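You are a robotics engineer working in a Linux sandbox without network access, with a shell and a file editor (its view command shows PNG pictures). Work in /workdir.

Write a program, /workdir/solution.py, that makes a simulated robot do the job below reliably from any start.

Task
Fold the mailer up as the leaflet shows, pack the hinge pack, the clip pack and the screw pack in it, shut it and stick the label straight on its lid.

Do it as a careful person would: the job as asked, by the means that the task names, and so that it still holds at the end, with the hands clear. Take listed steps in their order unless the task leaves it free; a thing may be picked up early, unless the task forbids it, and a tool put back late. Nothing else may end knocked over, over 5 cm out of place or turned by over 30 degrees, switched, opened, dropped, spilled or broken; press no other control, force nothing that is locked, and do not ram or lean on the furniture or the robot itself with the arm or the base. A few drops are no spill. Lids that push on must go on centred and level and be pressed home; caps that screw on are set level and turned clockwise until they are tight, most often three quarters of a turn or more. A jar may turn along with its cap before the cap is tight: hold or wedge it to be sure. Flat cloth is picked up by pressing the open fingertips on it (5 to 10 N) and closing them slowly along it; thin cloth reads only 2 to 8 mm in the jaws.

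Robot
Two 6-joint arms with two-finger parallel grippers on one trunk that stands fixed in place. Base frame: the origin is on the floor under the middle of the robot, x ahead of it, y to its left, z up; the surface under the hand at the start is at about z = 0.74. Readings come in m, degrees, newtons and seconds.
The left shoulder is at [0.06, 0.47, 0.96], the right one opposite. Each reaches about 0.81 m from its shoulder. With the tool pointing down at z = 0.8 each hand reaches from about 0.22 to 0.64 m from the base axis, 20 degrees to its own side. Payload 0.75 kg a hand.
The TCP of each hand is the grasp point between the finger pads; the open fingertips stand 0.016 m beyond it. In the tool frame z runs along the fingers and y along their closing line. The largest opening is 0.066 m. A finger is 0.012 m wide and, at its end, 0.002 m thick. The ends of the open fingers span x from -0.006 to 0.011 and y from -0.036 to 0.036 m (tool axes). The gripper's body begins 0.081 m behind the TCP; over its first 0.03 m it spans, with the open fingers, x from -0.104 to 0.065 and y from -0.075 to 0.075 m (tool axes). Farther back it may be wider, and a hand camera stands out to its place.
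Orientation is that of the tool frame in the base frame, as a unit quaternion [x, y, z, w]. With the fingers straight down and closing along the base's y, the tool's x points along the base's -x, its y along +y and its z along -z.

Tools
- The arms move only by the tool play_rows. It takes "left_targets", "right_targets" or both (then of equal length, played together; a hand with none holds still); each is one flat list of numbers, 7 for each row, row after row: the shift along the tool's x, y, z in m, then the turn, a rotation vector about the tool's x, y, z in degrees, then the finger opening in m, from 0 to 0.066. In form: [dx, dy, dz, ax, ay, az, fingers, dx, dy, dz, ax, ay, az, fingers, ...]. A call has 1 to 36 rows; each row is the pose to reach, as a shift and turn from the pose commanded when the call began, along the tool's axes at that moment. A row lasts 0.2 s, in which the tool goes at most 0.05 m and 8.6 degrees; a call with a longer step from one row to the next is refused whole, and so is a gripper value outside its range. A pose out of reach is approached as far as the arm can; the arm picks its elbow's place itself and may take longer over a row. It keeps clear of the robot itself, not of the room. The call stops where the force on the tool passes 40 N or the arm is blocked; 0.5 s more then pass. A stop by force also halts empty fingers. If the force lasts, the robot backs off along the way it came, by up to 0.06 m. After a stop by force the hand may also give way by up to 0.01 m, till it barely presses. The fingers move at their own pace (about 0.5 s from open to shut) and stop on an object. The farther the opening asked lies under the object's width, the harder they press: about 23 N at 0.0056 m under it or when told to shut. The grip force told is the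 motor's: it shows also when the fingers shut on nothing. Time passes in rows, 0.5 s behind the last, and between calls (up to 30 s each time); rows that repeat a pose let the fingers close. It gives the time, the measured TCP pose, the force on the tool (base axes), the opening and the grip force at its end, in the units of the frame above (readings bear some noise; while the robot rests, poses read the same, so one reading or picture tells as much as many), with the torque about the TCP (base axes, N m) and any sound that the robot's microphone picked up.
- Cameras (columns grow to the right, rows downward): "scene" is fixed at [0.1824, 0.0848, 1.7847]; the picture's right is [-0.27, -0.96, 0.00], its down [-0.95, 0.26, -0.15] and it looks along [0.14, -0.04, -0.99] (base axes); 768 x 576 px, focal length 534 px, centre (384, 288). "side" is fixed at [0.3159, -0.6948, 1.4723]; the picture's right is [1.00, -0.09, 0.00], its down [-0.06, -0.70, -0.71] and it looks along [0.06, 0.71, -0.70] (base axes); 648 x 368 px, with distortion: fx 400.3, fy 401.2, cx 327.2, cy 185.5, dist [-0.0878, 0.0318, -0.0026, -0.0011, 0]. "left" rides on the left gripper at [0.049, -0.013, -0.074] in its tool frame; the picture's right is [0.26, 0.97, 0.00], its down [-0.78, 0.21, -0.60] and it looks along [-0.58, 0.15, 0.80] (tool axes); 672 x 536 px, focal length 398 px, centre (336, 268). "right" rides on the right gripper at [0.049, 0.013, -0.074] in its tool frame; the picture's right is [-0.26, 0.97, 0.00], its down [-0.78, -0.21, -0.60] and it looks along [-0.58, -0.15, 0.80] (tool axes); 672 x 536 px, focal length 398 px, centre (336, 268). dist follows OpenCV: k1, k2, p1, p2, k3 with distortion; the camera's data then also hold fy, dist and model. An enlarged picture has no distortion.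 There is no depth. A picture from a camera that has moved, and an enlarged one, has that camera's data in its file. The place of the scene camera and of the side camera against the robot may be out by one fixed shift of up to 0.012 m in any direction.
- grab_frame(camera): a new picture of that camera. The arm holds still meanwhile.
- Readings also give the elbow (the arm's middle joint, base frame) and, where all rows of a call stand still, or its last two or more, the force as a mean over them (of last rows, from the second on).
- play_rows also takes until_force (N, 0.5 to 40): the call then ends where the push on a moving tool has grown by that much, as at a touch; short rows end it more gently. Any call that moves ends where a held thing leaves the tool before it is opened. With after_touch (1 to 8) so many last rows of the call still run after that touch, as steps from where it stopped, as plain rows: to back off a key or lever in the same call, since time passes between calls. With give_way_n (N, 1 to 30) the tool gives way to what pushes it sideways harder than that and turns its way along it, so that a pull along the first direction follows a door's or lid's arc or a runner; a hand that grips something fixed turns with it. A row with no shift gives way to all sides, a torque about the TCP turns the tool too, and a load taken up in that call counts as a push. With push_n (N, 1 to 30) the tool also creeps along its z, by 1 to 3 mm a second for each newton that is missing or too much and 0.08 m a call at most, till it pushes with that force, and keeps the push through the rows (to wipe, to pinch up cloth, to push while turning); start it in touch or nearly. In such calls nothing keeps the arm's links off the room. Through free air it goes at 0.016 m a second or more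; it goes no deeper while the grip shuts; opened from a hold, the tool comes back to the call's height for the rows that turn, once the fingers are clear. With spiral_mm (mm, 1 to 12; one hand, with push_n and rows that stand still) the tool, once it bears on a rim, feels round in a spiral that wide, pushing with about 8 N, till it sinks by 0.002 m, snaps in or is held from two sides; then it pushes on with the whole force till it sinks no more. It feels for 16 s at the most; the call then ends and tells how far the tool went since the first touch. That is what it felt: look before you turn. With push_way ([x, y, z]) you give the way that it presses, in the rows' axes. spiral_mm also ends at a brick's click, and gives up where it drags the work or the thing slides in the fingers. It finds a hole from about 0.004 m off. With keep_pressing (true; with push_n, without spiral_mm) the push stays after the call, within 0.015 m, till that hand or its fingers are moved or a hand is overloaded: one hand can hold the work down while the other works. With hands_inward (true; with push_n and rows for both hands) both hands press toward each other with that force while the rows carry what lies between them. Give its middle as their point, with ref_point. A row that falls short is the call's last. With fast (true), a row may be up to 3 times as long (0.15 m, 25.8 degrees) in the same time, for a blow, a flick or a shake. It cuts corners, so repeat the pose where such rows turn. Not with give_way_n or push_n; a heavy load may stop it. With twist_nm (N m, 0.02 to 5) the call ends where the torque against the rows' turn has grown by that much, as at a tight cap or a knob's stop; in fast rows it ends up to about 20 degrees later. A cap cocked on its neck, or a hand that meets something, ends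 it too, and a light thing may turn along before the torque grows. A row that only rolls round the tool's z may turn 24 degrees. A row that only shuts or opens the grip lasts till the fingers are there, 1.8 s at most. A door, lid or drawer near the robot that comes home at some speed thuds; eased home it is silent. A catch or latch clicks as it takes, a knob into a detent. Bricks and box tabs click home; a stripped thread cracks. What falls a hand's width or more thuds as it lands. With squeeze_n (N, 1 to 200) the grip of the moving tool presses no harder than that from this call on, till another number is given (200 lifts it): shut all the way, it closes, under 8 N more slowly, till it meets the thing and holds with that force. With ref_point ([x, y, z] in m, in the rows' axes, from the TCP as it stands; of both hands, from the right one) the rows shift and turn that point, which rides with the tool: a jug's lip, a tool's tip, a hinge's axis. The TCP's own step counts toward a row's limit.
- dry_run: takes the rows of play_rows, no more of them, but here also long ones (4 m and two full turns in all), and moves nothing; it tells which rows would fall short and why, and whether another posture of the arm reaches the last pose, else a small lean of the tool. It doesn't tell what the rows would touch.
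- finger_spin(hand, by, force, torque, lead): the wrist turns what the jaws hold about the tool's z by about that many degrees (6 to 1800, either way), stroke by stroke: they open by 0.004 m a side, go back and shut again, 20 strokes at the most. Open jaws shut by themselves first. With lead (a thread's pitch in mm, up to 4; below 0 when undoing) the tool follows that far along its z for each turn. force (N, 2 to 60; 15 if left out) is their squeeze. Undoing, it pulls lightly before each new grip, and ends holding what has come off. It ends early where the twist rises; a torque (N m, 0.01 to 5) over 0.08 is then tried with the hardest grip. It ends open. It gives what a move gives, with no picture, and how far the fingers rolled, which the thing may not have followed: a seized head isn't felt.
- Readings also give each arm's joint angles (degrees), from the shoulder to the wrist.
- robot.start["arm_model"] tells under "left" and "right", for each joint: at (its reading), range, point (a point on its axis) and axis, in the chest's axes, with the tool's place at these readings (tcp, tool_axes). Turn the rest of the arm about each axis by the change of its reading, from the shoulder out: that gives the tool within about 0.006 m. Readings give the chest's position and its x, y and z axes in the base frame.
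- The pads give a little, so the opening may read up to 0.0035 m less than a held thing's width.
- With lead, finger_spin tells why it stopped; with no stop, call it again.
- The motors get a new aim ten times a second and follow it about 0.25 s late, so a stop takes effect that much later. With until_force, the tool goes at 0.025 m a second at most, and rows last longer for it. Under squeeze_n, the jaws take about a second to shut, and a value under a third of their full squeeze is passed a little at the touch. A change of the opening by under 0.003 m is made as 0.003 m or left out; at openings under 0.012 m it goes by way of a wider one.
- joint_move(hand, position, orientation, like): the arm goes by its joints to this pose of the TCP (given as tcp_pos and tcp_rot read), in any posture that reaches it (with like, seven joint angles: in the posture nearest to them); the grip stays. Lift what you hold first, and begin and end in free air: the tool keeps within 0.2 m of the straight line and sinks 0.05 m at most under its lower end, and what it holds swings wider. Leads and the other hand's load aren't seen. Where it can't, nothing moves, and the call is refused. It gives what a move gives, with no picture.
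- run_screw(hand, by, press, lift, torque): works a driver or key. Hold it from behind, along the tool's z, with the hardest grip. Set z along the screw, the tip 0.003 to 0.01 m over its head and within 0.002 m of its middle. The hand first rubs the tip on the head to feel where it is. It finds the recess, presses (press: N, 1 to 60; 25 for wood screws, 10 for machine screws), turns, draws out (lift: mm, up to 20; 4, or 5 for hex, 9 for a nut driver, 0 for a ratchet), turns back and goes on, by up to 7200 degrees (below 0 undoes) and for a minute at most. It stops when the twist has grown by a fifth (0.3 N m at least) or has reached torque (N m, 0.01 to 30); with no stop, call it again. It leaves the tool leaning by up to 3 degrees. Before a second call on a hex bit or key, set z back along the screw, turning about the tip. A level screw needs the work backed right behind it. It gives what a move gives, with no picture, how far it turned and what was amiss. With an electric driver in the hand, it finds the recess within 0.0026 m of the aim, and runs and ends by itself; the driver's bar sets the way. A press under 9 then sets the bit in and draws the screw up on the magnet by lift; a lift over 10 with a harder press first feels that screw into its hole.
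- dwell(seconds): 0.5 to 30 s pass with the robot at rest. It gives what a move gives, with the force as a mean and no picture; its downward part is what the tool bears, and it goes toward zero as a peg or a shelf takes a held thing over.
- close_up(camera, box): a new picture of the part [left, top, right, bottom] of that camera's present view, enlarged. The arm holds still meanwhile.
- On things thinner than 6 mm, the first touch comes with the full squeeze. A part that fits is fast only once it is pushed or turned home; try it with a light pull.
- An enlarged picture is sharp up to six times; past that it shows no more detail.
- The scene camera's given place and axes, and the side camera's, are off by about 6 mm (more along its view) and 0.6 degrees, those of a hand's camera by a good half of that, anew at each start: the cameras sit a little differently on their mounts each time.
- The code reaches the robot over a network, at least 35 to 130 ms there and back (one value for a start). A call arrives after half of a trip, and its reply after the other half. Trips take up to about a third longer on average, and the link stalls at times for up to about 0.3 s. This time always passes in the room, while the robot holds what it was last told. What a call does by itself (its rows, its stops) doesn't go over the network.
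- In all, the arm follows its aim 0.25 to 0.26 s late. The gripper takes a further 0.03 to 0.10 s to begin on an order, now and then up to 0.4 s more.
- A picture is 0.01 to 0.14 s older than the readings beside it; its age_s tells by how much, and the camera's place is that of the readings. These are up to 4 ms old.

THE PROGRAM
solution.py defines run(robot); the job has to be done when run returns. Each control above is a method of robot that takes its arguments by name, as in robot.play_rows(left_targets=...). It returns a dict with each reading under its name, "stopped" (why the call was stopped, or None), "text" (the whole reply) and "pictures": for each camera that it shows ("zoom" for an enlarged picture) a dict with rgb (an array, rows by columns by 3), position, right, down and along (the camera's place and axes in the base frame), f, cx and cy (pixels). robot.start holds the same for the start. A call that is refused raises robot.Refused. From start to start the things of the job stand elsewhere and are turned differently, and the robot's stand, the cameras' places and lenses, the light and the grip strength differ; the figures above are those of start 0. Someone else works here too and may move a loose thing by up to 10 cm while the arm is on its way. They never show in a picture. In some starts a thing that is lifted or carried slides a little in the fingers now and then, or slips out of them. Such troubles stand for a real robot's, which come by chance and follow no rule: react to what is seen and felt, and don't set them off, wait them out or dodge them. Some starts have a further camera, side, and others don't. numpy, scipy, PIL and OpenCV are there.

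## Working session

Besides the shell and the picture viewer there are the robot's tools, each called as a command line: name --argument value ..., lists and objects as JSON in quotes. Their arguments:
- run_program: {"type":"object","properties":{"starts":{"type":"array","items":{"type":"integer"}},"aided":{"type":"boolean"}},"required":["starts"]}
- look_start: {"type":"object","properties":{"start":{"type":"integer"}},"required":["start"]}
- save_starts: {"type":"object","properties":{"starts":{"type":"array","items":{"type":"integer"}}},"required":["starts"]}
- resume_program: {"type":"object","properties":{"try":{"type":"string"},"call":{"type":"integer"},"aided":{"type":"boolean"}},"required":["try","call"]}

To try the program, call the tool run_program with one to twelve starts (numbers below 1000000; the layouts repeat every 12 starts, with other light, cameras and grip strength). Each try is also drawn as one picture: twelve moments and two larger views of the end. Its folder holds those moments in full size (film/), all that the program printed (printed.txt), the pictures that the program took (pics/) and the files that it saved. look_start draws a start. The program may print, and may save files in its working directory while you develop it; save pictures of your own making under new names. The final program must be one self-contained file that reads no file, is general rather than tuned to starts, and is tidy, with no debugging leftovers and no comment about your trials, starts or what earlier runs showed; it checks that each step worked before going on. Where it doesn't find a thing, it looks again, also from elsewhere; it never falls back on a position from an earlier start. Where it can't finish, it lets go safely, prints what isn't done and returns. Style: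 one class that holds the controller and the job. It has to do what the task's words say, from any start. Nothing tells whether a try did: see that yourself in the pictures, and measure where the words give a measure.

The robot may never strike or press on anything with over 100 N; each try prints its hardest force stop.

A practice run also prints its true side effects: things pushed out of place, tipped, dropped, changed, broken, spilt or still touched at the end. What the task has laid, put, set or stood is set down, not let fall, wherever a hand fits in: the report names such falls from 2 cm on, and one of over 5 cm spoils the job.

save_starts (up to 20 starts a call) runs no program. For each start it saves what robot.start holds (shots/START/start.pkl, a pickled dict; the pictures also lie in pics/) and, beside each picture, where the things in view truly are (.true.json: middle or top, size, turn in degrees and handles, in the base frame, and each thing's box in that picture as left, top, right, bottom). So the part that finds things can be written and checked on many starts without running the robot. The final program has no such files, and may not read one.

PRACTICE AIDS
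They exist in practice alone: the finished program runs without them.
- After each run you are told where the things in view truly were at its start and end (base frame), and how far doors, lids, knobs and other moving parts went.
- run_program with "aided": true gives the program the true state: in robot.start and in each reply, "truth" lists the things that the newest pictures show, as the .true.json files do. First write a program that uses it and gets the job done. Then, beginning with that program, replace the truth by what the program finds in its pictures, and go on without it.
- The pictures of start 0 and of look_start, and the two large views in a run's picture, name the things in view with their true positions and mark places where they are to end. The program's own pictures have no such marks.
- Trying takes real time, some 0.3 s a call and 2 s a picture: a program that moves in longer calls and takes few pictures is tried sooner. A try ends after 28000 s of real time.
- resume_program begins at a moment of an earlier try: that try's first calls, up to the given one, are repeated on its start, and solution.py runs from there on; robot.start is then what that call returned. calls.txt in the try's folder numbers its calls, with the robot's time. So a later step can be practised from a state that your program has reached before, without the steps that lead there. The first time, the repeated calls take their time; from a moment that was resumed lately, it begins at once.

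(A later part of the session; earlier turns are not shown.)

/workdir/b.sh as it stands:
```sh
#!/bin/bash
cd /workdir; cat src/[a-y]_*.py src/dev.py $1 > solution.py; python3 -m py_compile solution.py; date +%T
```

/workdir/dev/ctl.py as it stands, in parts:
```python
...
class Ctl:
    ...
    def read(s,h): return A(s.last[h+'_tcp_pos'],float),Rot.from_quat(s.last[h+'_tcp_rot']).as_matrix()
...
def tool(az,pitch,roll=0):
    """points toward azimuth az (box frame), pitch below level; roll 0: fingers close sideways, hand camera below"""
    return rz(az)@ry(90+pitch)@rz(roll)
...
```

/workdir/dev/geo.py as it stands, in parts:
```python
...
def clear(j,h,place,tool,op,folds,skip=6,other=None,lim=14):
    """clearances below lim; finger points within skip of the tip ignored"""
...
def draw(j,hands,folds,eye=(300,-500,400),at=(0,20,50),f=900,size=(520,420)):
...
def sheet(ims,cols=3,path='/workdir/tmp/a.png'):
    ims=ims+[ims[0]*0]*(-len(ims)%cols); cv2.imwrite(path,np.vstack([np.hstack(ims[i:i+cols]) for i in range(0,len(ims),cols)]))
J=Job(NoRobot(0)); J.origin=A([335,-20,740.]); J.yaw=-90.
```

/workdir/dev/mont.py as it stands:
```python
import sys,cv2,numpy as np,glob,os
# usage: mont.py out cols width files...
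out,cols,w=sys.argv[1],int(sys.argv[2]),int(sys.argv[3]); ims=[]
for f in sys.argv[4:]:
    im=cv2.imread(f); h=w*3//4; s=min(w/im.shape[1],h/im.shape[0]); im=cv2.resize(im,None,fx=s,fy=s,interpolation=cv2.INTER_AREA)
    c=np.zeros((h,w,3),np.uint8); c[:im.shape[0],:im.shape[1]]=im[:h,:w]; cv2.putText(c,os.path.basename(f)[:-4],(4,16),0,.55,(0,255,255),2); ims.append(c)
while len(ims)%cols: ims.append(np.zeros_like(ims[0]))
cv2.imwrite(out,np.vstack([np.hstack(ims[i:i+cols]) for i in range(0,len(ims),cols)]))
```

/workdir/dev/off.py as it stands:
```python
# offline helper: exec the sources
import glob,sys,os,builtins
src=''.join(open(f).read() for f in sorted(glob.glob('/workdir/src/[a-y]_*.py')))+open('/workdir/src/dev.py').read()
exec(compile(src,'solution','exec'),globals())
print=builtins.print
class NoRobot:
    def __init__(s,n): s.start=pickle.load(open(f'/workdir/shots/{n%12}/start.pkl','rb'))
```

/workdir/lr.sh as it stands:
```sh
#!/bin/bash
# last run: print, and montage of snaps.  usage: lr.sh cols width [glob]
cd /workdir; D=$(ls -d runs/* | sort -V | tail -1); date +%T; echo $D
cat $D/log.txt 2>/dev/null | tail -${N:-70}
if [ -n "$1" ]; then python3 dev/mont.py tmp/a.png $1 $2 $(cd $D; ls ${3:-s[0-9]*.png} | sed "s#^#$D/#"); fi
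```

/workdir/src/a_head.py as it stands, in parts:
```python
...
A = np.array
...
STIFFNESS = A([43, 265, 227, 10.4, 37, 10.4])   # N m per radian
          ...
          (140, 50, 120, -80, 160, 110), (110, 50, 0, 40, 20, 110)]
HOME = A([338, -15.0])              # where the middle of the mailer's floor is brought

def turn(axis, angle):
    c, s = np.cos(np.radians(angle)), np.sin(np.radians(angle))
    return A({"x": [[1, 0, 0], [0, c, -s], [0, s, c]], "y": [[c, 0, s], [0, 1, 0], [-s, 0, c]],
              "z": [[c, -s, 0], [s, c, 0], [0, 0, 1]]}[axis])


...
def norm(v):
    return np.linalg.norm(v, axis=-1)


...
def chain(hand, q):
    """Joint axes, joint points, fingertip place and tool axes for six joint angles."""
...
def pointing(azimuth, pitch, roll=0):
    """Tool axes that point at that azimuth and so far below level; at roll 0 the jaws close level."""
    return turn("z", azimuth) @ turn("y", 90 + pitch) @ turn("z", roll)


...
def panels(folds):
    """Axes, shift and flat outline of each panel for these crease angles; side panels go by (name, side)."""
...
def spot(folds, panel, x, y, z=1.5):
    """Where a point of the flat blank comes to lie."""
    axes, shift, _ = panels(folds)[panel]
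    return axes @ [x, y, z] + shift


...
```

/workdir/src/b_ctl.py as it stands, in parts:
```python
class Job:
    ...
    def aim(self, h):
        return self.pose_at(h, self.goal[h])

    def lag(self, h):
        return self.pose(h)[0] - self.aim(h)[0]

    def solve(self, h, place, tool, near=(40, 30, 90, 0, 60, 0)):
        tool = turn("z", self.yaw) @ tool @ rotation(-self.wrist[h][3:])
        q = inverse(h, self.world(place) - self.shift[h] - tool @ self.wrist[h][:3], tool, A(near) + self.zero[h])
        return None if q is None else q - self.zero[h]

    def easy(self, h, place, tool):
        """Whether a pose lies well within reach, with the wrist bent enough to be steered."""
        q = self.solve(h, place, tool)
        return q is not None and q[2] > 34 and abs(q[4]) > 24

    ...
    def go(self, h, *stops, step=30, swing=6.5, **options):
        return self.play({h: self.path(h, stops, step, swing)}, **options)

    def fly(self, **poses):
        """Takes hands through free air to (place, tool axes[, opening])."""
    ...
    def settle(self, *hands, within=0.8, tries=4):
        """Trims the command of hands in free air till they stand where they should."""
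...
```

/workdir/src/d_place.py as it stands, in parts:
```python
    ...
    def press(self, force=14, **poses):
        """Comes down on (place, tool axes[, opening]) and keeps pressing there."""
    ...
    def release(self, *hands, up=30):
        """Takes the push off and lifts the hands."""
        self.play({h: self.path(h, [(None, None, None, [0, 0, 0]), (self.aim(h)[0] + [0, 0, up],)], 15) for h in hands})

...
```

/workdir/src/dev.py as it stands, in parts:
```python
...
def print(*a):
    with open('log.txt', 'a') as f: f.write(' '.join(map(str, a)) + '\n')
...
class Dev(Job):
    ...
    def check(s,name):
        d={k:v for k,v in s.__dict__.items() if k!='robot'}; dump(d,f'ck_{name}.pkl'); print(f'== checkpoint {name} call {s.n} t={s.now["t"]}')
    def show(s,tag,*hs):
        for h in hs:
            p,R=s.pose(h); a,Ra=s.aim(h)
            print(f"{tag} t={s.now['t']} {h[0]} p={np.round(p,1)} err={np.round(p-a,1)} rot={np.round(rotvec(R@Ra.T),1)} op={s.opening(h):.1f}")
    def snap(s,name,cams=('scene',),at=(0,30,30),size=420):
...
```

```bash
cd /workdir && cat > tmp/p1.py <<'EOF'
exec(open('/workdir/dev/geo.py').read())
J.origin=A([338,-15,740.])
def on(folds,panel,p,az,pitch,roll):
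    ax,sh,_=panels(folds)[panel]; return ax@A(p,float)+sh, ax@pointing(az,pitch,roll)
for a in (15,25):
  print('a',a); q=(40,30,90,0,60,0)
  for th,la,w in ((0,0,42),(20,-20,42),(45,-35,40),(70,-40,35),(90,-40,30),(110,-45,25),(130,-50,20),(150,-65,15),(172,-82,15),(172,-100,20),(90,-40,0),(90,-40,-20)):
    f={'back':th,'lid':la,('wing',1):w}
    p,R=on(f,('wing',1),(102,165,1.5),180+a,0,90)
    c,_=clear(J,'right',p,R,3,f,skip=45); q=J.solve('right',p,R,q if q is not None else (40,30,90,0,60,0))
    print(th,la,w,p.round(),None if q is None else q.round(),c)
EOF
python3 tmp/p1.py
```

```text
a 15
0 0 42 [ 98. 165.  11.] [ 22.  60.  64.  56.  67. -13.] {'wingR': (9.6, 'f-45'), 'table': (8.4, 'rail'), 'leaflet': (-5.7, 'd405')}
20 -20 42 [ 98. 162.  30.] [ 22.  57.  66.  55.  68. -12.] {'wingR': (9.6, 'f+45'), 'leaflet': (4.9, 'd405')}
45 -35 40 [ 99. 146.  59.] [ 23.  47.  81.  60.  59. -24.] {'wingR': (9.6, 'f-45')}
70 -40 35 [ 99. 117.  88.] [ 26.  34. 102.  78.  45. -57.] {'wingR': (9.6, 'f-45')}
90 -40 30 [100.  84. 104.] [ 29.  27. 117. 106.  41. -99.] {'wingR': (9.6, 'f-45')}
110 -45 25 [101.  53. 107.] [  31.   26.  127.  124.   48. -131.] {'wingR': (9.6, 'f-45')}
130 -50 20 [101.  23. 100.] [  33.   29.  133.  135.   59. -157.] {'wingR': (9.6, 'f+45')}
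150 -65 15 [102.   8.  85.] [  33.   33.  134.  133.   65. -165.] {'wingR': (9.6, 'f-45')}
172 -82 15 [102.  -4.  65.] [ 35.  38. 135. -42. -70.   5.] {'wingR': (9.6, 'f-45'), 'feeder': (0.0, 'body')}
172 -100 20 [101.  12.  64.] [ 33.  35. 132. -46. -60.  28.] {'wingR': (9.6, 'f-45'), 'feeder': (2.5, 'body')}
90 -40 0 [102.  90.  99.] [ 20.  45.  99. -89. -75.  77.] {'wingR': (9.6, 'f+45'), 'feeder': (6.2, 'body')}
90 -40 -20 [101.  94.  96.] [ 19.  60.  78. -94. -95.  79.] {'wingR': (9.6, 'f-45'), 'feeder': (0.0, 'body')}
a 25
0 0 42 [ 98. 165.  11.] None {'wingR': (7.2, 'f+45'), 'table': (0.7, 'rail'), 'leaflet': (-29.8, 'd405'), 'REACH': (-99, '')}
20 -20 42 [ 98. 162.  30.] [22. 67. 48. 52. 83. -5.] {'wingR': (7.2, 'f+45'), 'leaflet': (-19.2, 'd405'), 'joint': (3.3, 1)}
45 -35 40 [ 99. 146.  59.] [ 23.  53.  67.  53.  72. -17.] {'wingR': (7.2, 'f+45')}
70 -40 35 [ 99. 117.  88.] [ 25.  38.  92.  62.  54. -43.] {'wingR': (7.2, 'f-45')}
90 -40 30 [100.  84. 104.] [ 28.  27. 110.  82.  42. -77.] {'wingR': (7.2, 'f-45')}
110 -45 25 [101.  53. 107.] [  31.   23.  122.  104.   40. -112.] {'wingR': (7.2, 'f+45')}
130 -50 20 [101.  23. 100.] [  34.   23.  131.  125.   44. -145.] {'wingR': (7.2, 'f+45')}
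150 -65 15 [102.   8.  85.] [  34.   26.  133.  126.   50. -156.] {'wingR': (7.2, 'f-45')}
172 -82 15 [102.  -4.  65.] [  36.   30.  135.  136.   54. -169.] {'wingR': (7.2, 'f+45')}
172 -100 20 [101.  12.  64.] [  34.   29.  130.  122.   47. -140.] {'wingR': (7.2, 'f-45')}
90 -40 0 [102.  90.  99.] [ 20.  45.  93.  80.  74. -93.] {'wingR': (7.2, 'f-45')}
90 -40 -20 [101.  94.  96.] [ 19.  59.  73.  77.  94. -95.] {'wingR': (7.2, 'f+45'), 'feeder': (0.0, 'body')}
```

```bash
cd /workdir && cat > src/e_fold.py <<'EOF'
    # ------------------------------------------------------------------ folding
    def crank(self, h, edge, tool, radius, angle=30, force=2.5):
        """Lifts a flat flap by its edge: the lower pad is pushed against it and takes it along on its arc."""
        inward = tool[:, 1] * np.sign(tool[2, 1])
        edge = A([*edge, 0]) + 33 * inward
        inward = inward * [1, 1, 0] / norm(inward[:2])
        self.fly(**{h: (edge - 8 * inward + 30 * UP, tool, 66)})
        self.go(h, (edge - 8 * inward + 6 * UP,), step=13)
        self.settle(h)
        self.go(h, (edge - 7 * inward, None, None, -UP), step=3)
        self.go(h, *[(edge - 7 * (1 - u) * inward, None, None, u * force * inward - UP) for u in (0.25, 0.5, 0.75, 1)])
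        arc = np.radians(np.linspace(0, angle, 7))
        self.go(h, *[(edge + radius * ((1 - np.cos(a)) * inward + np.sin(a) * UP), None, None, force * inward) for a in arc], step=2)
        held = self.lag(h) @ inward < 9
        self.go(h, (None, None, None, 0 * UP), (self.aim(h)[0] - 18 * inward,))
        return held

    def resistance(self, h):
        """The force at the fingertips that would account for the arm's lag."""
        axes, points, tip, _ = chain(h, self.goal[h])
        levers = np.cross(axes, tip - points) @ turn("z", self.yaw)
        return np.linalg.solve(levers.T / STIFFNESS @ levers / 1000, self.lag(h))

    def work(self, h, stops, most=12, gain=0.7, step=12):
        """Follows stops one by one, pushing harder where the hand is held back."""
        for stop in stops:
            if not self.go(h, (*stop, *[None] * (3 - len(stop)), self.push[h] if stop is stops[0] else push), step=step):
                return False
            push = self.push[h] - gain * self.resistance(h)
            push *= min(1, most / (norm(push) + 1e-6))
        return True

EOF
sed -i 's/^HOME = A(\[338, -15.0\])/UP = A([0, 0, 1.0])\nHOME = A([338, -15.0])/' src/a_head.py
cat >> src/a_head.py <<'EOF'

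def on_panel(folds, panel, point, azimuth, pitch, roll):
    """A pose that is given against a panel of the flat blank, carried along with that panel."""
    axes, shift, _ = panels(folds)[panel]
    return axes @ A(point, float) + shift, axes @ pointing(azimuth, pitch, roll)


EOF
cat > dev/e13.py <<'EOF'
def pad(place,tool,g):
    y=tool[:,1]*np.sign(tool[2,1]); return A(place,float)+y*g/2
def main(robot):
    j=Dev(robot,load='/workdir/runs/024_start0/ck_cal.pkl'); W=('wing',1)
    j.press(20,left=(A([-60,172,3.]),pointing(20,74,20)))
    print(j.crank('right',(132.7,172),pointing(180,80,90),45,33)); j.ang('cranked')
    g=24; R=on_panel({W:42},W,(0,0,0),188,0,90)[1]
    j.go('right',(pad((146,172,14),R,g),R,g),step=15); j.settle('right')
    j.go('right',(pad((138,172,6),R,g),),(pad((122,172,6),R,g),),step=6); j.show('under','right'); j.ang()
    j.go('right',on_panel({W:42},W,(122,168,8),188,0,90),on_panel({W:42},W,(103,165,8),188,0,90),step=5); j.show('in','right'); j.ang()
    j.go('right',(*on_panel({W:42},W,(103,165,1.5),188,0,90),0),(None,),(None,)); j.show('shut','right')
    j.snap('shut',('side','right'),at=(60,150,20),size=300)
    j.release('left'); j.press(20,left=(A([0,0,3.]),pointing(45,76,45)))
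    j.check('wing')
    for th,la,w in ((8,-8,42),(16,-16,42),(25,-25,42),(35,-35,42),(45,-45,42),(45,-45,42)):
        s=on_panel({'back':th,'lid':la,W:w},W,(103,165,1.5),188,0,90)
        j.work('right',[s]); j.show(f'{th}','right'); j.ang()
    j.snap('up',('scene','side'),at=(40,100,40))
EOF
./b.sh dev/e13.py
```

```text
06:54:17
```

resume_program --try "024_start0" --call 121 --aided true

```text
start 0: the program ran to its end; ended at 182 s after 49 calls; force stops 0; side effects: pk mailer is still touched; pk mailer right dust is still touched; picture: runs/028_start0/film.png
truly, at the start (base frame, m): mailer middle [0.317, 0.055, 0.741], turned -78.0 degrees; hinge pack middle [0.272, 0.342, 0.748], turned -142.0 degrees; mailer inside top [0.321, 0.055, 0.743], turned -78.0 degrees; clip pack middle [0.572, 0.273, 0.748], turned -105.0 degrees; screw pack middle [0.392, 0.307, 0.748], turned 17.0 degrees; label middle [0.462, -0.352, 0.815], turned -79.0 degrees; mailer right outer wall middle [0.343, -0.069, 0.741], turned to -0.0 degrees (shut 90.0, open 0.0); mailer right wall top middle [0.35, -0.099, 0.741], turned to 0.0 degrees (shut 90.0, open 0.0); mailer left back ear middle [0.371, 0.187, 0.741], turned to 0.0 degrees (shut 90.0, open 0.0); mailer right back ear middle [0.42, -0.045, 0.741], turned to 0.0 degrees (shut 90.0, open 0.0); mailer left lid wing middle [0.454, 0.193, 0.741], turned to 0.0 degrees (shut 90.0, open 0.0); mailer right inner wall middle [0.356, -0.128, 0.741], turned to 0.0 degrees (shut 90.0, open 0.0); mailer right front ear middle [0.263, -0.078, 0.741], turned to -0.0 degrees (shut 90.0, open 0.0); mailer left inner wall middle [0.278, 0.238, 0.741], turned to 0.0 degrees (shut 90.0, open 0.0); mailer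 left wall top middle [0.284, 0.208, 0.741], turned to 0.0 degrees (shut 90.0, open 0.0); mailer left outer wall middle [0.291, 0.178, 0.741], turned to -0.0 degrees (shut 90.0, open 0.0)
truly, at the end (base frame, m): mailer middle [0.332, -0.016, 0.741], turned -90.0 degrees; hinge pack middle [0.272, 0.342, 0.748], turned -142.0 degrees; clip pack middle [0.572, 0.273, 0.748], turned -105.0 degrees; screw pack middle [0.392, 0.307, 0.748], turned 17.0 degrees; label middle [0.462, -0.352, 0.815], turned -79.0 degrees; mailer right lid wing middle [0.488, -0.118, 0.781], turned to 43.0 degrees (shut 90.0, open 0.0); mailer front wall middle [0.251, -0.015, 0.742], turned to 0.1 degrees (shut 90.0, open 0.0); mailer back wall middle [0.413, -0.016, 0.749], turned to 15.7 degrees (shut 90.0, open 0.0); mailer right back ear middle [0.411, -0.135, 0.749], turned to 0.0 degrees (shut 90.0, open 0.0); mailer lid middle [0.491, -0.017, 0.768], turned to -3.0 degrees (shut 90.0, open 0.0); mailer left outer wall middle [0.333, 0.11, 0.742], turned to 0.0 degrees (shut 90.0, open 0.0); mailer right outer wall middle [0.331, -0.142, 0.742], turned to 0.0 degrees (shut 90.0, open 0.0); mailer tuck flap middle [0.565, -0.017, 0.785], turned to 0.1 degrees (shut 90.0, open 0.0); mailer left front ear middle [0.253, 0.104, 0.742], turned to 0.0 degrees (shut 90.0, open 0.0); mailer right front ear middle [0.251, -0.133, 0.742], turned to 0.0 degrees (shut 90.0, open 0.0); mailer left back ear middle [0.413, 0.102, 0.749], turned to 0.1 degrees (shut 90.0, open 0.0)
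truly, parts that move: mailer right outer wall turns from 90 (shut) to 0 (open) degrees: -0 at the start, -0 to 0.1 on the way, 0 at the end; mailer right wall top turns from 90 (shut) to 0 (open) degrees: 0 at the start, 0 to 0 on the way, -0 at the end; mailer left back ear turns from 90 (shut) to 0 (open) degrees: 0 at the start, 0 to 0.1 on the way, 0.1 at the end; mailer right back ear turns from 90 (shut) to 0 (open) degrees: 0 at the start, 0 to 0 on the way, 0 at the end; mailer left lid wing turns from 90 (shut) to 0 (open) degrees: 0 at the start, 0 to 0.1 on the way, 0.1 at the end; mailer right inner wall turns from 90 (shut) to 0 (open) degrees: 0 at the start, 0 to 0 on the way, -0 at the end; mailer right front ear turns from 90 (shut) to 0 (open) degrees: -0 at the start, -0 to -0 on the way, 0 at the end; mailer left inner wall turns from 90 (shut) to 0 (open) degrees: 0 at the start, 0 to 0 on the way, -0 at the end
```

```bash
cd /workdir && ./lr.sh 2 600
```

```text
06:55:42
runs/028_start0
True
  ## cranked box [ 3. -7.  2.] -1 tilt 0  Rlidwing=13
under t=164.4 r p=[124.1 179.4  15.1] err=[10.1  7.4  0.2] rot=[ 0.5  0.1 -1.2] op=24.0
  ##  box [ 3. -7.  2.] -1 tilt 0  Rlidwing=14
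in t=166.7 r p=[108.3 174.7  15.8] err=[13.7  9.7 -0.9] rot=[ 0.1 -0.1 -1.2] op=24.1
  ##  box [ 3. -7.  2.] -1 tilt 0  Rlidwing=27
shut t=168.0 r p=[108.3 175.4  14.6] err=[ 9.3 10.4  2.8] rot=[ 0.6  0.3 -1.4] op=1.9
  ## shut box [ 3. -7.  2.] -1 tilt 0  Rlidwing=41
== checkpoint wing call 156 t=176.1
8 t=176.9 r p=[109.6 173.4  19.8] err=[10.6  9.   0.3] rot=[ 0.7  0.1 -1.2] op=2.1
  ##  box [ 3. -8.  1.] -1 tilt 0  bw=4 lid=-2 Rlidwing=41
16 t=177.8 r p=[109.7 172.1  25.3] err=[10.7  9.3 -1.7] rot=[ 0.8 -0.2 -1.1] op=2.2
  ##  box [ 3. -8.  1.] -1 tilt 0  bw=6 lid=-3 Rlidwing=42
25 t=178.7 r p=[111.2 169.1  31.2] err=[12.2  9.2 -3.9] rot=[ 1.  -0.4 -1. ] op=2.5
  ##  box [ 4. -9.  1.] -1 tilt 0  bw=9 lid=-3 Rlidwing=42
35 t=179.7 r p=[111.6 166.3  38. ] err=[12.6 11.2 -5.4] rot=[ 1.  -0.4 -0.9] op=3.2
  ##  box [ 4. -9.  1.] -2 tilt 0  bw=13 lid=-3 Rlidwing=42
45 t=180.6 r p=[114.7 160.3  44.9] err=[15.7 11.4 -5.9] rot=[ 0.9 -0.8 -1.4] op=3.7
  ##  box [  5. -12.   1.] -2 tilt 0  bw=16 lid=-3 Rlidwing=43
45 t=181.5 r p=[114.7 160.2  45.1] err=[15.6 11.3 -5.7] rot=[ 0.9 -0.8 -1.4] op=3.7
  ##  box [  5. -12.   1.] -2 tilt 0  bw=16 lid=-3 Rlidwing=43
  ## up box [  5. -12.   1.] -2 tilt 0  bw=16 lid=-3 Rlidwing=43
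```

View /workdir/tmp/a.png

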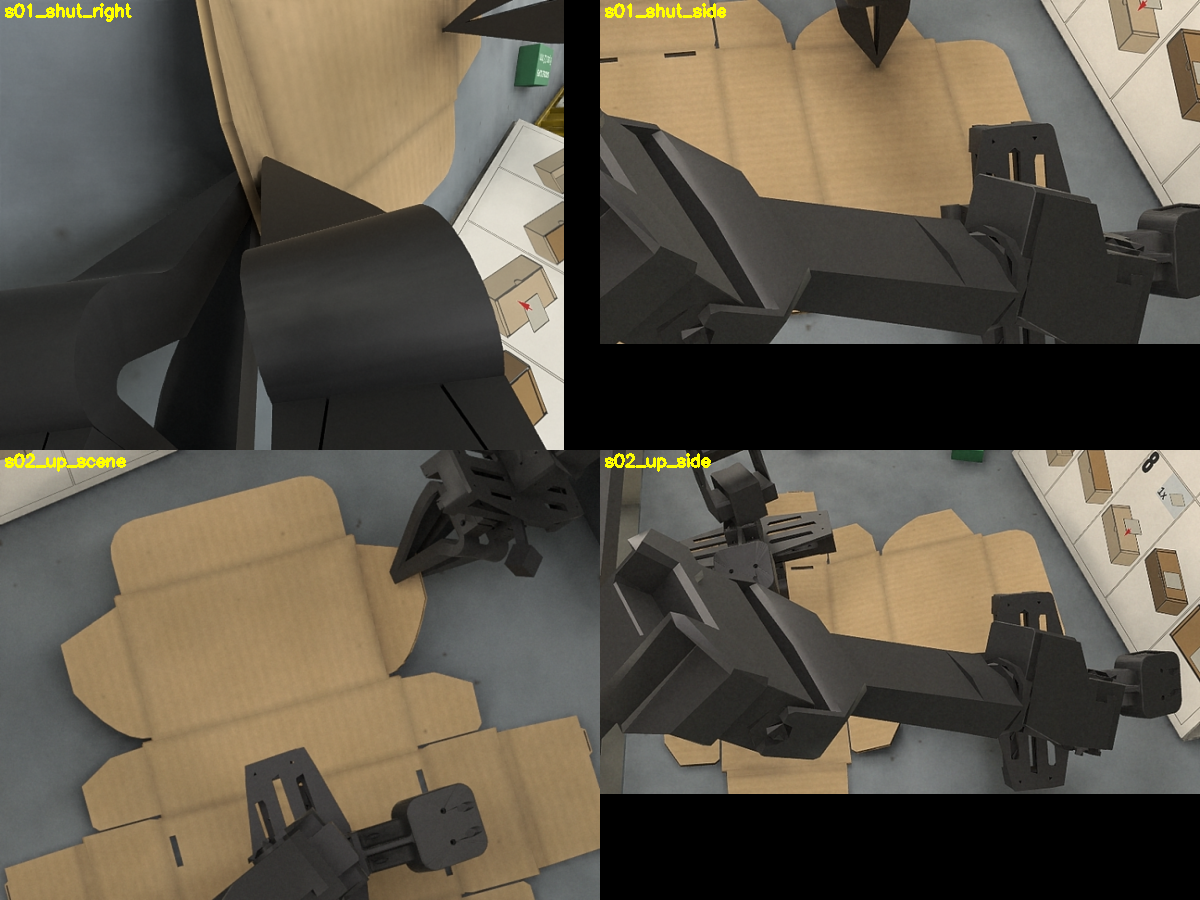

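```bash
cd /workdir
cat > tmp/p1.py <<'EOF'
exec(open('/workdir/dev/geo.py').read())
J.origin=A([338,-15,740.]); W=('wing',1)
q=(40,30,90,0,60,0); ims=[]
for th,la,w,x,y,z,az,p in ((0,0,11,127,180,2,180,43),(8,4,14,127,180,-1,180,38),(20,8,16,125,180,-4,180,25),(30,8,16,118,172,-5,182,18),(38,8,10,90,150,-5,188,16),(48,8,10,76,128,-4,196,16),
   (62,8,10,72,120,-3,208,20),(76,5,10,66,108,-3,218,25),(90,2,10,55,100,-2,222,30),(110,2,10,40,100,-2,218,38),(130,2,10,30,100,-2,210,46),(150,2,10,30,100,-2,200,54),(172,0,10,30,100,-2,190,62)):
    f={'back':th,'lid':la,W:w}
    P=spot(f,'lid' if y>109 else 'back',x,y,z); R=pointing(az,p,0)
    c,_=clear(J,'right',P,R,0,f,skip=12); q=J.solve('right',P,R,q if q is not None else (40,30,90,0,60,0))
    print(th,P.round(),None if q is None else q.round(),c)
    if th in (20,48,62,76,90,130): ims.append(draw(J,[(P,R,0)],f,eye=(500,350,400),at=(60,80,70),size=(420,340),f=700))
sheet(ims)
EOF
python3 tmp/p1.py
```

```text
0 [127. 180.   2.] [  20.   52.   82.   65.   49. -116.] {'wingR': (1.9, 'f-12'), 'table': (8.1, 'cam'), 'feeder': (8.3, 'body')}
8 [127. 178.  21.] [  19.   50.   84.   71.   52. -121.] {'wingR': (-1.4, 'f-12'), 'feeder': (9.8, 'body')}
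20 [125. 171.  49.] [  17.   50.   88.   84.   61. -133.] {'wingR': (1.5, 'f+12'), 'feeder': (1.8, 'body')}
30 [118. 155.  63.] [  17.   51.   90.   89.   67. -138.] {'wingR': (-0.3, 'f+18'), 'feeder': (0.0, 'body')}
38 [ 90. 130.  60.] [  20.   53.   88.   89.   70. -139.] {'lid': (9.5, 'f-12'), 'wingR': (-1.4, 'f-27'), 'feeder': (0.0, 'body')}
48 [ 76. 106.  55.] [  22.   55.   84.   84.   74. -137.] {'back': (13.4, 'f+15'), 'lid': (-1.4, 'f+12'), 'wingR': (-1.4, 'f+15'), 'table': (13.1, 'cam'), 'feeder': (0.0, 'body')}
62 [72. 88. 59.] [  24.   56.   76.   72.   80. -132.] {'back': (8.7, 'f+12'), 'lid': (-1.4, 'f+15'), 'backER': (11.3, 'f+18'), 'wingR': (-1.5, 'f+24')}
76 [66. 71. 53.] [  27.   58.   69.   63.   83. -128.] {'back': (4.5, 'f+12'), 'lid': (-0.5, 'f+12'), 'backER': (9.5, 'f+24'), 'wingR': (-0.0, 'f+27')}
90 [55. 58. 48.] [  30.   57.   68.   59.   82. -127.] {'back': (2.2, 'f+12'), 'lid': (0.8, 'f+12'), 'backER': (13.5, 'f+33'), 'wingR': (5.7, 'f+39')}
110 [40. 42. 46.] [  34.   51.   77.   56.   71. -123.] {'back': (4.6, 'f+12'), 'lid': (4.1, 'f+12')}
130 [30. 27. 39.] [  38.   45.   86.   55.   57. -117.] {'back': (4.8, 'f+12'), 'lid': (6.2, 'f+12')}
150 [30. 16. 28.] [  42.   40.   94.   52.   44. -105.] {'back': (5.6, 'f+12'), 'lid': (6.8, 'f+12')}
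172 [30.  9. 11.] [ 47.  39.  96.  42.  34. -86.] {'back': (8.4, 'f+12'), 'lid': (8.9, 'f+12')}
```

```bash
cd /workdir && cat > tmp/p1.py <<'EOF'
exec(open('/workdir/dev/geo.py').read())
J.origin=A([338,-15,740.]); W=('wing',1)
q=(40,30,90,0,60,0); ims=[]
for th,la,w,x,y,z,az,p in ((0,0,11,127,182,2,180,45),(8,4,14,127,182,-2,186,42),(20,8,15,125,180,-5,200,36),(32,10,15,122,176,-5,215,31),(44,10,15,112,160,-5,226,28),(54,8,12,92,135,-3,230,28),
   (64,6,11,76,118,-2,232,30),(76,3,11,58,104,-2,232,32),(90,2,11,42,100,-2,228,36),(110,2,11,32,100,-2,220,42),(130,2,10,30,100,-2,210,48),(150,2,10,30,100,-2,202,55),(172,0,10,30,100,-2,195,62)):
    f={'back':th,'lid':la,W:w}
    P=spot(f,'lid' if y>109 else 'back',x,y,z); R=pointing(az,p,0)
    c,_=clear(J,'right',P,R,0,f,skip=12); q=J.solve('right',P,R,q if q is not None else (40,30,90,0,60,0))
    print(th,P.round(),None if q is None else q.round(),c)
res=[]
for x,y in ((-20,-30),(-50,-30)):
  for az in range(0,121,15):
    for p in (45,55,65,80):
      for roll in (-90,-45,0,45,90,135,180,-135):
        P=A([x,y,3.]); R=pointing(az,p,roll)
        if not J.easy('left',P,R): continue
        for th in range(70,150,5):
            c,_=clear(J,'left',P,R,0,{'back':th,'lid':8,W:11},lim=10)
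            if c: break
        res.append((th,x,y,az,p,roll,c))
  res.sort(key=lambda r:-r[0]); [print(r) for r in res[:7]]; res=[]
EOF
python3 tmp/p1.py
```

```text
0 [127. 182.   2.] [  21.   52.   81.   62.   48. -113.] {'wingR': (1.6, 'f-12'), 'table': (11.7, 'cam'), 'feeder': (13.1, 'body')}
8 [127. 181.  21.] [  20.   52.   78.   61.   56. -115.] {'wingR': (-1.4, 'f-12')}
20 [125. 171.  48.] [  18.   56.   66.   58.   73. -118.] {'wingR': (0.7, 'f+15')}
32 [122. 155.  71.] [  19.   63.   51.   55.   91. -119.] {'wingR': (3.2, 'f+15'), 'joint': (7.3, 1)}
44 [112. 129.  77.] [  21.   67.   42.   55.  101. -119.] {'wingR': (4.7, 'f+27'), 'joint': (2.5, 1)}
54 [ 92. 103.  67.] [  25.   67.   44.   54.  100. -121.] {'lid': (5.5, 'f-12'), 'wingR': (-0.2, 'f+12'), 'joint': (2.7, 1)}
64 [76. 84. 58.] [  27.   66.   47.   53.   98. -123.] {'back': (13.3, 'f+12'), 'lid': (-1.4, 'f+15'), 'tuck': (4.0, 'd405'), 'wingR': (-1.3, 'f+24'), 'joint': (3.9, 1)}
76 [58. 69. 49.] [  30.   65.   51.   52.   93. -123.] {'back': (4.1, 'f+12'), 'lid': (-1.1, 'f+12'), 'tuck': (0.3, 'd405'), 'wingR': (1.6, 'f+39'), 'joint': (5.3, 1)}
90 [42. 58. 48.] [  33.   59.   60.   52.   84. -122.] {'back': (2.8, 'f+12'), 'lid': (0.7, 'f+12'), 'tuck': (4.8, 'd405'), 'wingR': (7.3, 'rail')}
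110 [32. 42. 46.] [  35.   51.   73.   52.   71. -120.] {'back': (4.9, 'f+12'), 'lid': (3.9, 'f+12')}
130 [30. 27. 39.] [  39.   44.   86.   53.   56. -114.] {'back': (5.0, 'f+12'), 'lid': (6.2, 'f+12')}
150 [30. 16. 28.] [  42.   41.   92.   49.   45. -105.] {'back': (6.0, 'f+12'), 'lid': (7.3, 'f+12')}
172 [30.  9. 11.] [ 46.  40.  94.  41.  38. -90.] {'back': (8.6, 'f+12'), 'lid': (9.4, 'f+12')}
(105, -20, -30, 90, 55, 0, {'lid': (1.3, 'd405'), 'tuck': (-0.8, 'd405')})
(100, -20, -30, 45, 80, 135, {'lid': (1.0, 'cam')})
(100, -20, -30, 60, 55, -45, {'lid': (3.4, 'd405'), 'tuck': (-0.8, 'd405'), 'wingL': (8.6, 'd405')})
(100, -20, -30, 60, 55, 0, {'lid': (7.8, 'd405'), 'tuck': (4.6, 'd405')})
(100, -20, -30, 60, 65, -90, {'lid': (8.9, 'rail')})
(100, -20, -30, 60, 80, 180, {'lid': (0.8, 'cam'), 'tuck': (7.3, 'body')})
(100, -20, -30, 75, 80, 135, {'lid': (2.8, 'cam'), 'tuck': (9.9, 'body')})
(105, -50, -30, 90, 55, 0, {'lid': (1.3, 'd405'), 'tuck': (-0.8, 'd405')})
(100, -50, -30, 45, 80, 135, {'lid': (1.0, 'cam'), 'wingL': (2.5, 'cam')})
(100, -50, -30, 60, 65, -90, {'lid': (8.9, 'rail')})
(100, -50, -30, 60, 80, 180, {'lid': (0.8, 'cam'), 'tuck': (7.8, 'body')})
(100, -50, -30, 75, 80, 135, {'lid': (2.8, 'cam'), 'tuck': (9.9, 'body')})
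(100, -50, -30, 90, 65, -45, {'wingL': (9.0, 'd405')})
(100, -50, -30, 90, 65, 45, {'lid': (6.3, 'd405'), 'tuck': (4.7, 'd405')})
```

```bash
cd /workdir && cat > tmp/p1.py <<'EOF'
exec(open('/workdir/dev/geo.py').read())
J.origin=A([338,-15,740.]); W=('wing',1)
q=(40,30,90,0,60,0); ims=[]
for th,la,w,x,y,z,az,p,ro in ((0,0,11,127,182,2,180,45,0),(8,4,14,127,182,-2,186,42,0),(20,8,15,125,180,-5,198,37,0),(32,10,15,122,174,-4,210,32,10),(44,10,15,112,158,-3,218,28,20),(54,8,12,95,135,-3,222,28,30),
   (64,6,11,80,118,-3,224,29,30),(76,3,11,66,104,-3,224,31,30),(90,2,11,48,100,-2,224,35,30),(110,2,11,32,100,-2,220,42,20),(130,2,10,30,100,-2,210,48,10),(150,2,10,30,100,-2,202,55,0),(172,0,10,30,100,-2,195,62,0)):
  for s in (1,-1):
    f={'back':th,'lid':la,W:w}
    P=spot(f,'lid' if y>109 else 'back',x,y,z); R=pointing(az,p,s*ro)
    c,_=clear(J,'right',P,R,0,f,skip=12,lim=25); q=J.solve('right',P,R,q if q is not None else (40,30,90,0,60,0))
    if 20<th<111: print(th,s,P.round(),None if q is None else q.round(),{k:v for k,v in c.items() if v[0]<8 or str(v[1])[0]!='f'})
for P in ((-20,-15),(0,-15),(10,-98)):
  res=[]
  for az in range(0,121,15):
    for p in (55,65,72,80):
      for roll in (-90,-45,0,45,90,135,180,-135):
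        R=pointing(az,p,roll); Q=A([*P,3.])
        if not J.easy('left',Q,R): continue
        for th in range(70,150,4):
            c,_=clear(J,'left',Q,R,0,{'back':th,'lid':4,W:11},lim=8)
            if c: break
        res.append((th,P,az,p,roll,c,J.solve('left',Q,R).round()))
  res.sort(key=lambda r:-r[0]); [print(r) for r in res[:4]]
EOF
python3 tmp/p1.py
```

```text
32 1 [122. 153.  70.] [  19.   58.   60.   57.   84. -110.] {'wingR': (0.6, 'f+18')}
32 -1 [122. 153.  70.] [  19.   58.   60.   57.   84. -130.] {'wingR': (2.6, 'f+15')}
44 1 [112. 126.  77.] [  20.   60.   57.   57.   91. -102.] {'wingR': (-0.7, 'f+30')}
44 -1 [112. 126.  77.] [  20.   60.   58.   57.   91. -142.] {'wingR': (3.3, 'f+21')}
54 1 [ 95. 103.  67.] [ 23.  61.  58.  57.  91. -94.] {'wingR': (-1.5, 'f+45')}
54 -1 [ 95. 103.  67.] [  23.   60.   59.   57.   91. -154.] {'wingR': (1.0, 'f+12')}
64 1 [80. 85. 58.] [ 26.  61.  60.  56.  89. -95.] {'lid': (-0.4, 'f+15'), 'tuck': (10.3, 'd405'), 'wingR': (-0.4, 'f+18')}
64 -1 [80. 85. 58.] [  26.   60.   60.   56.   89. -155.] {'lid': (0.2, 'f+12'), 'wingR': (-0.9, 'f+12')}
76 1 [66. 70. 49.] [ 28.  59.  63.  56.  85. -95.] {'back': (3.0, 'f+12'), 'lid': (1.5, 'f+12'), 'tuck': (21.1, 'd405'), 'wingR': (3.9, 'f+18')}
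76 -1 [66. 70. 49.] [  28.   59.   64.   56.   85. -156.] {'back': (2.4, 'f+12'), 'lid': (-1.2, 'f+12'), 'wingR': (-0.7, 'f+21')}
90 1 [48. 58. 48.] [ 31.  57.  65.  54.  81. -93.] {'back': (2.9, 'f+12'), 'lid': (3.0, 'f+12'), 'wingR': (5.8, 'rail')}
90 -1 [48. 58. 48.] [  31.   57.   66.   54.   81. -154.] {'back': (0.2, 'f+12'), 'lid': (-0.6, 'f+12'), 'tuck': (2.9, 'd405'), 'wingR': (4.1, 'f+39')}
110 1 [32. 42. 46.] [ 35.  51.  73.  52.  71. -99.] {'back': (4.2, 'f+12'), 'lid': (4.9, 'f+12'), 'tuck': (23.7, 'rail')}
110 -1 [32. 42. 46.] [  35.   51.   74.   52.   71. -140.] {'back': (3.8, 'f+12'), 'lid': (2.3, 'f+12'), 'tuck': (18.2, 'd405')}
(114, (-20, -15), 90, 55, -90, {'lid': (-1.1, 'rail'), 'tuck': (1.5, 'rail')}, array([  73.,   47.,   85.,  -48.,   48., -164.]))
(114, (-20, -15), 90, 55, 90, {'lid': (-1.1, 'rail'), 'tuck': (1.5, 'rail')}, array([ 73.,  48.,  84., -47.,  48.,  16.]))
(110, (-20, -15), 75, 55, -90, {'lid': (0.6, 'rail'), 'tuck': (4.9, 'rail')}, array([ 72.,  43.,  94., 125., -36.,  11.]))
(110, (-20, -15), 75, 55, 45, {'lid': (-0.4, 'rail'), 'tuck': (3.6, 'rail')}, array([ 72.,  43.,  93., -55.,  36.,  55.]))
(114, (0, -15), 90, 55, -90, {'lid': (-1.1, 'rail'), 'tuck': (1.5, 'rail')}, array([  74.,   50.,   79.,  -45.,   51., -167.]))
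(114, (0, -15), 90, 55, 90, {'lid': (-1.1, 'rail'), 'tuck': (1.5, 'rail')}, array([ 74.,  50.,  78., -45.,  51.,  13.]))
(110, (0, -15), 75, 55, -90, {'lid': (0.6, 'rail'), 'tuck': (4.9, 'rail')}, array([ 72.,  46.,  88., 128., -38.,   7.]))
(110, (0, -15), 75, 55, 45, {'lid': (-0.4, 'rail'), 'tuck': (3.6, 'rail')}, array([ 72.,  46.,  87., -51.,  38.,  51.]))
(70, (10, -98), 0, 72, -90, {'stand': (0.0, 'cam')}, array([67., 41., 91., 13., 32., 57.]))
(70, (10, -98), 0, 72, -45, {'stand': (0.0, 'cam')}, array([67., 41., 91., 13., 32., 12.]))
(70, (10, -98), 0, 72, 0, {'stand': (0.0, 'rail')}, array([ 67.,  41.,  91.,  13.,  32., -33.]))
(70, (10, -98), 0, 72, 45, {'stand': (0.0, 'rail')}, array([ 67.,  41.,  91.,  13.,  32., -78.]))
```

```bash
cd /workdir && cat > dev/e13.py <<'EOF'
PAGE=A([(0,127,182,2,180,45,0),(8,127,182,-2,186,42,0),(20,125,180,-5,198,37,0),(32,122,174,-4,210,32,0),(44,112,158,-3,218,28,0),(54,95,135,-3,222,28,10),
   (64,80,118,-3,224,29,30),(76,66,104,-3,224,31,30),(90,52,100,-2,224,35,30),(110,45,100,-2,220,42,20),(130,45,100,-2,210,48,10),(150,45,100,-2,202,55,0),(174,45,100,-2,195,62,0)],float)
def page(th,my=.6):
    x,y,z,az,p,ro=[np.interp(th,PAGE[:,0],c) for c in PAGE.T[1:]]
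    f={'back':th}; ax=panels(f)['back'][0]
    F=191*my*min(th/15,max(1,.46*th/15))/(y-54)
    drag=np.interp(th,(55,90,130,165),(0,.8,.8,0))
    return spot(f,'back',x,y,z),pointing(az,p,ro),0,F*ax@[0,-drag,1]+[np.interp(th,(0,30,50),(-1.5,-1,0)),0,0]
def main(robot):
    j=Dev(robot,load='/workdir/runs/024_start0/ck_cal.pkl'); W=('wing',1)
    j.press(20,left=(A([-60,172,3.]),pointing(20,74,20)))
    print(j.crank('right',(132.7,180),pointing(180,80,90),45,30)); j.ang('cranked')
    j.release('left'); j.press(25,left=(A([-20,-40,3.]),pointing(80,60,90)))
    j.go('right',(j.aim('right')[0]+[20,0,20],))
    P,R,_,F=page(0)
    j.fly(right=(P+[18,0,20],R,0)); j.go('right',(P+[14,0,2],),step=10); j.settle('right'); j.show('pre','right')
    j.go('right',(P+[0,0,1],R,0,F),step=4); j.show('under','right'); j.ang()
    j.check('under')
    last=0
    for th in (8,20,32,44,54,64,76,90,105,120):
        j.go('right',*[page(t) for t in np.linspace(last,th,4)[1:]],step=8); last=th
        j.show(f'{th}','right'); j.ang()
        if th in (54,120): j.snap('up',('scene','side'),at=(20,40,60),size=480)
    j.check('t120')
    j.go('left',(None,None,None,0*UP),((-30,-44,12),),((-140,-44,15),),((-250,-44,50),),step=40); j.ang('L away')
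    for th in (135,150,162,174,174):
        j.go('right',*[page(t) for t in np.linspace(last,th,4)[1:]],step=8); last=th
        j.show(f'{th}','right'); j.ang()
    j.snap('flat',('scene','side'),at=(20,0,30),size=480)
    j.go('right',*[page(t,0) for t in np.linspace(last,75,12)[1:]],step=12); j.snap('rest',('scene','side'),at=(20,40,60),size=480)
EOF
./b.sh dev/e13.py
```

```text
06:59:38
```

resume_program --try "024_start0" --call 121 --aided true

```text
start 0: the program ran to its end; ended at 199 s after 70 calls; force stops 0; side effects: none; picture: runs/029_start0/film.png
truly, at the start (base frame, m): mailer middle [0.317, 0.055, 0.741], turned -78.0 degrees; hinge pack middle [0.272, 0.342, 0.748], turned -142.0 degrees; mailer inside top [0.321, 0.055, 0.743], turned -78.0 degrees; clip pack middle [0.572, 0.273, 0.748], turned -105.0 degrees; screw pack middle [0.392, 0.307, 0.748], turned 17.0 degrees; label middle [0.462, -0.352, 0.815], turned -79.0 degrees; mailer right outer wall middle [0.343, -0.069, 0.741], turned to -0.0 degrees (shut 90.0, open 0.0); mailer right wall top middle [0.35, -0.099, 0.741], turned to 0.0 degrees (shut 90.0, open 0.0); mailer left back ear middle [0.371, 0.187, 0.741], turned to 0.0 degrees (shut 90.0, open 0.0); mailer right back ear middle [0.42, -0.045, 0.741], turned to 0.0 degrees (shut 90.0, open 0.0); mailer left lid wing middle [0.454, 0.193, 0.741], turned to 0.0 degrees (shut 90.0, open 0.0); mailer right inner wall middle [0.356, -0.128, 0.741], turned to 0.0 degrees (shut 90.0, open 0.0); mailer right front ear middle [0.263, -0.078, 0.741], turned to -0.0 degrees (shut 90.0, open 0.0); mailer left inner wall middle [0.278, 0.238, 0.741], turned to 0.0 degrees (shut 90.0, open 0.0); mailer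 left wall top middle [0.284, 0.208, 0.741], turned to 0.0 degrees (shut 90.0, open 0.0); mailer left outer wall middle [0.291, 0.178, 0.741], turned to -0.0 degrees (shut 90.0, open 0.0)
truly, at the end (base frame, m): mailer middle [0.327, -0.005, 0.742], turned -86.0 degrees; hinge pack middle [0.272, 0.342, 0.748], turned -142.0 degrees; mailer inside top [0.331, -0.004, 0.743], turned -86.0 degrees; clip pack middle [0.572, 0.273, 0.748], turned -105.0 degrees; screw pack middle [0.392, 0.307, 0.748], turned 17.0 degrees; label middle [0.462, -0.352, 0.815], turned -79.0 degrees; mailer front wall middle [0.246, -0.011, 0.742], turned to 0.1 degrees (shut 90.0, open 0.0); mailer right back ear middle [0.416, -0.117, 0.742], turned to 0.0 degrees (shut 90.0, open 0.0); mailer right lid wing middle [0.497, -0.099, 0.744], turned to 7.9 degrees (shut 90.0, open 0.0); mailer back wall middle [0.408, 0.002, 0.742], turned to -0.0 degrees (shut 90.0, open 0.0); mailer left front ear middle [0.237, 0.107, 0.742], turned to 0.0 degrees (shut 90.0, open 0.0); mailer left outer wall middle [0.317, 0.121, 0.742], turned to 0.0 degrees (shut 90.0, open 0.0); mailer right outer wall middle [0.336, -0.13, 0.742], turned to 0.1 degrees (shut 90.0, open 0.0); mailer right front ear middle [0.256, -0.129, 0.742], turned to 0.0 degrees (shut 90.0, open 0.0); mailer right wall top middle [0.339, -0.161, 0.742], turned to -0.0 degrees (shut 90.0, open 0.0); mailer lid middle [0.488, 0.008, 0.742], turned to 0.0 degrees (shut 90.0, open 0.0)
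truly, parts that move: mailer right outer wall turns from 90 (shut) to 0 (open) degrees: -0 at the start, -0 to 0.1 on the way, 0.1 at the end; mailer right wall top turns from 90 (shut) to 0 (open) degrees: 0 at the start, 0 to 0 on the way, -0 at the end; mailer left back ear turns from 90 (shut) to 0 (open) degrees: 0 at the start, 0 to 0.1 on the way, 0.1 at the end; mailer right back ear turns from 90 (shut) to 0 (open) degrees: 0 at the start, 0 to 0 on the way, 0 at the end; mailer left lid wing turns from 90 (shut) to 0 (open) degrees: 0 at the start, 0 to 0.1 on the way, 0.1 at the end; mailer right inner wall turns from 90 (shut) to 0 (open) degrees: 0 at the start, 0 to 0 on the way, -0 at the end; mailer right front ear turns from 90 (shut) to 0 (open) degrees: -0 at the start, -0 to -0 on the way, 0 at the end; mailer left inner wall turns from 90 (shut) to 0 (open) degrees: 0 at the start, 0 to 0 on the way, -0 at the end
```

```bash
cd /workdir && ./lr.sh 4 400
```

```text
07:00:49
runs/029_start0
True
  ## cranked box [ 3. -8.  2.] 0 tilt 0  Rlidwing=9
TEXT 141 161.3 left hand out of reach, approached as far as the arm can: row 1 (row 1: the arm would meet the robot's body; short by 0.003 m and 0.0 degrees)
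PLAY FAILED 141 ['left']
TEXT 142 162.2 left hand out of reach, approached as far as the arm can: row 1 (row 1: the arm would meet the robot's body; short by 0.013 m and 2.0 degrees)
PLAY FAILED 142 ['left']
pre t=168.5 r p=[141.4 182.4   4.2] err=[0.4 0.4 0.2] rot=[-0.2 -0.1 -0.1] op=0.0
under t=169.9 r p=[117.5 178.3   5.7] err=[-9.5 -3.7  2.7] rot=[-0.1  0.6 -0. ] op=0.0
  ##  box [ -6. -16.   2.] 2 tilt 0  Rlidwing=8
== checkpoint under call 150 t=169.9
8 t=171.3 r p=[117.6 176.9  19.5] err=[-9.4 -4.3  3.7] rot=[-0.4  0.7 -0.1] op=0.0
  ##  box [ -6. -16.   2.] 2 tilt 0  Rlidwing=8
20 t=172.6 r p=[114.7 171.   44.4] err=[-10.3  -3.6   5.9] rot=[-0.5  1.2  0.2] op=0.0
  ##  box [ -6. -16.   2.] 2 tilt 0  Rlidwing=8
32 t=174.5 r p=[114.5 155.5  64.4] err=[-7.5 -3.2  4. ] rot=[-0.5  1.   0.3] op=0.0
  ##  box [ -6. -16.   2.] 2 tilt 0  Rlidwing=8
44 t=176.5 r p=[105.2 128.1  74.4] err=[-6.8 -3.9  3.9] rot=[-0.5  0.8  0.6] op=0.0
  ##  box [ -6. -16.   2.] 2 tilt 0  Rlidwing=8
54 t=178.4 r p=[87.  99.4 70.7] err=[-8.  -5.9  6.3] rot=[-0.3  0.5  1.2] op=0.0
  ##  box [ -6. -16.   2.] 2 tilt 0  Rlidwing=8
  ## up box [ -6. -16.   2.] 2 tilt 0  Rlidwing=8
64 t=180.7 r p=[69.4 73.2 62.2] err=[-10.6 -12.9   5.1] rot=[-0.6  0.1  2.3] op=0.0
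  ##  box [ -6. -16.   2.] 2 tilt 0  Rlidwing=8
76 t=182.0 r p=[55.4 46.2 44.1] err=[-10.6 -24.3  -4.8] rot=[-0.7 -1.4  4.7] op=0.0
  ##  box [ -6. -16.   2.] 2 tilt 0  Rlidwing=8
PLAY FAILED 167 ['right']
90 t=183.3 r p=[48.3 25.8 28.5] err=[0. 0. 0.] rot=[0. 0. 0.] op=0.0
  ##  box [ -6. -16.   2.] 2 tilt 0  Rlidwing=8
105 t=185.5 r p=[46.3 20.4 41.1] err=[ -0.5 -25.1  -5.7] rot=[ 2.7 -4.6  6.9] op=0.0
  ##  box [ -6. -16.   2.] 2 tilt 0  Rlidwing=8
120 t=186.8 r p=[52.7 16.3 34.5] err=[  7.7 -17.7  -8.6] rot=[ 3.3 -5.2  6.6] op=0.0
  ##  box [ -6. -16.   2.] 2 tilt 0  Rlidwing=8
  ## up box [ -6. -16.   2.] 2 tilt 0  Rlidwing=8
== checkpoint t120 call 174 t=186.8
TEXT 175 188.2 left hand out of reach, approached as far as the arm can: row 2 (row 2: the arm would meet the robot's body; short by 0.012 m and 0.0 degrees)
PLAY FAILED 175 ['left']
  ## L away box [ -6. -16.   2.] 2 tilt 0  Rlidwing=8
135 t=189.5 r p=[56.9 14.9 29.5] err=[11.9 -9.1 -7. ] rot=[ 3.7 -4.7  5.8] op=0.0
  ##  box [ -6. -16.   2.] 2 tilt 0  Rlidwing=8
150 t=190.8 r p=[51.8  5.2 23.9] err=[  6.8 -10.7  -3.6] rot=[ 2.8 -3.9  5.2] op=0.0
  ##  box [ -6. -16.   2.] 2 tilt 0  
162 t=192.1 r p=[48.6 -3.6 17.4] err=[  3.6 -14.9  -1.6] rot=[ 2.1 -3.3  5.4] op=0.0
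  ##  box [ -6. -16.   2.] 2 tilt 0  
174 t=193.4 r p=[51.8  2.   9.8] err=[ 6.8 -6.6  0. ] rot=[ 2.6 -2.9  4.1] op=0.0
  ##  box [ -6. -16.   2.] 2 tilt 0  
174 t=194.7 r p=[51.8  1.8  9.6] err=[ 6.8 -6.8 -0.2] rot=[ 2.6 -2.9  4.2] op=0.0
  ##  box [ -6. -16.   2.] 2 tilt 0  
  ## flat box [ -6. -16.   2.] 2 tilt 0  
  ## rest box [ -6. -16.   2.] 2 tilt 0  Rlidwing=8
```

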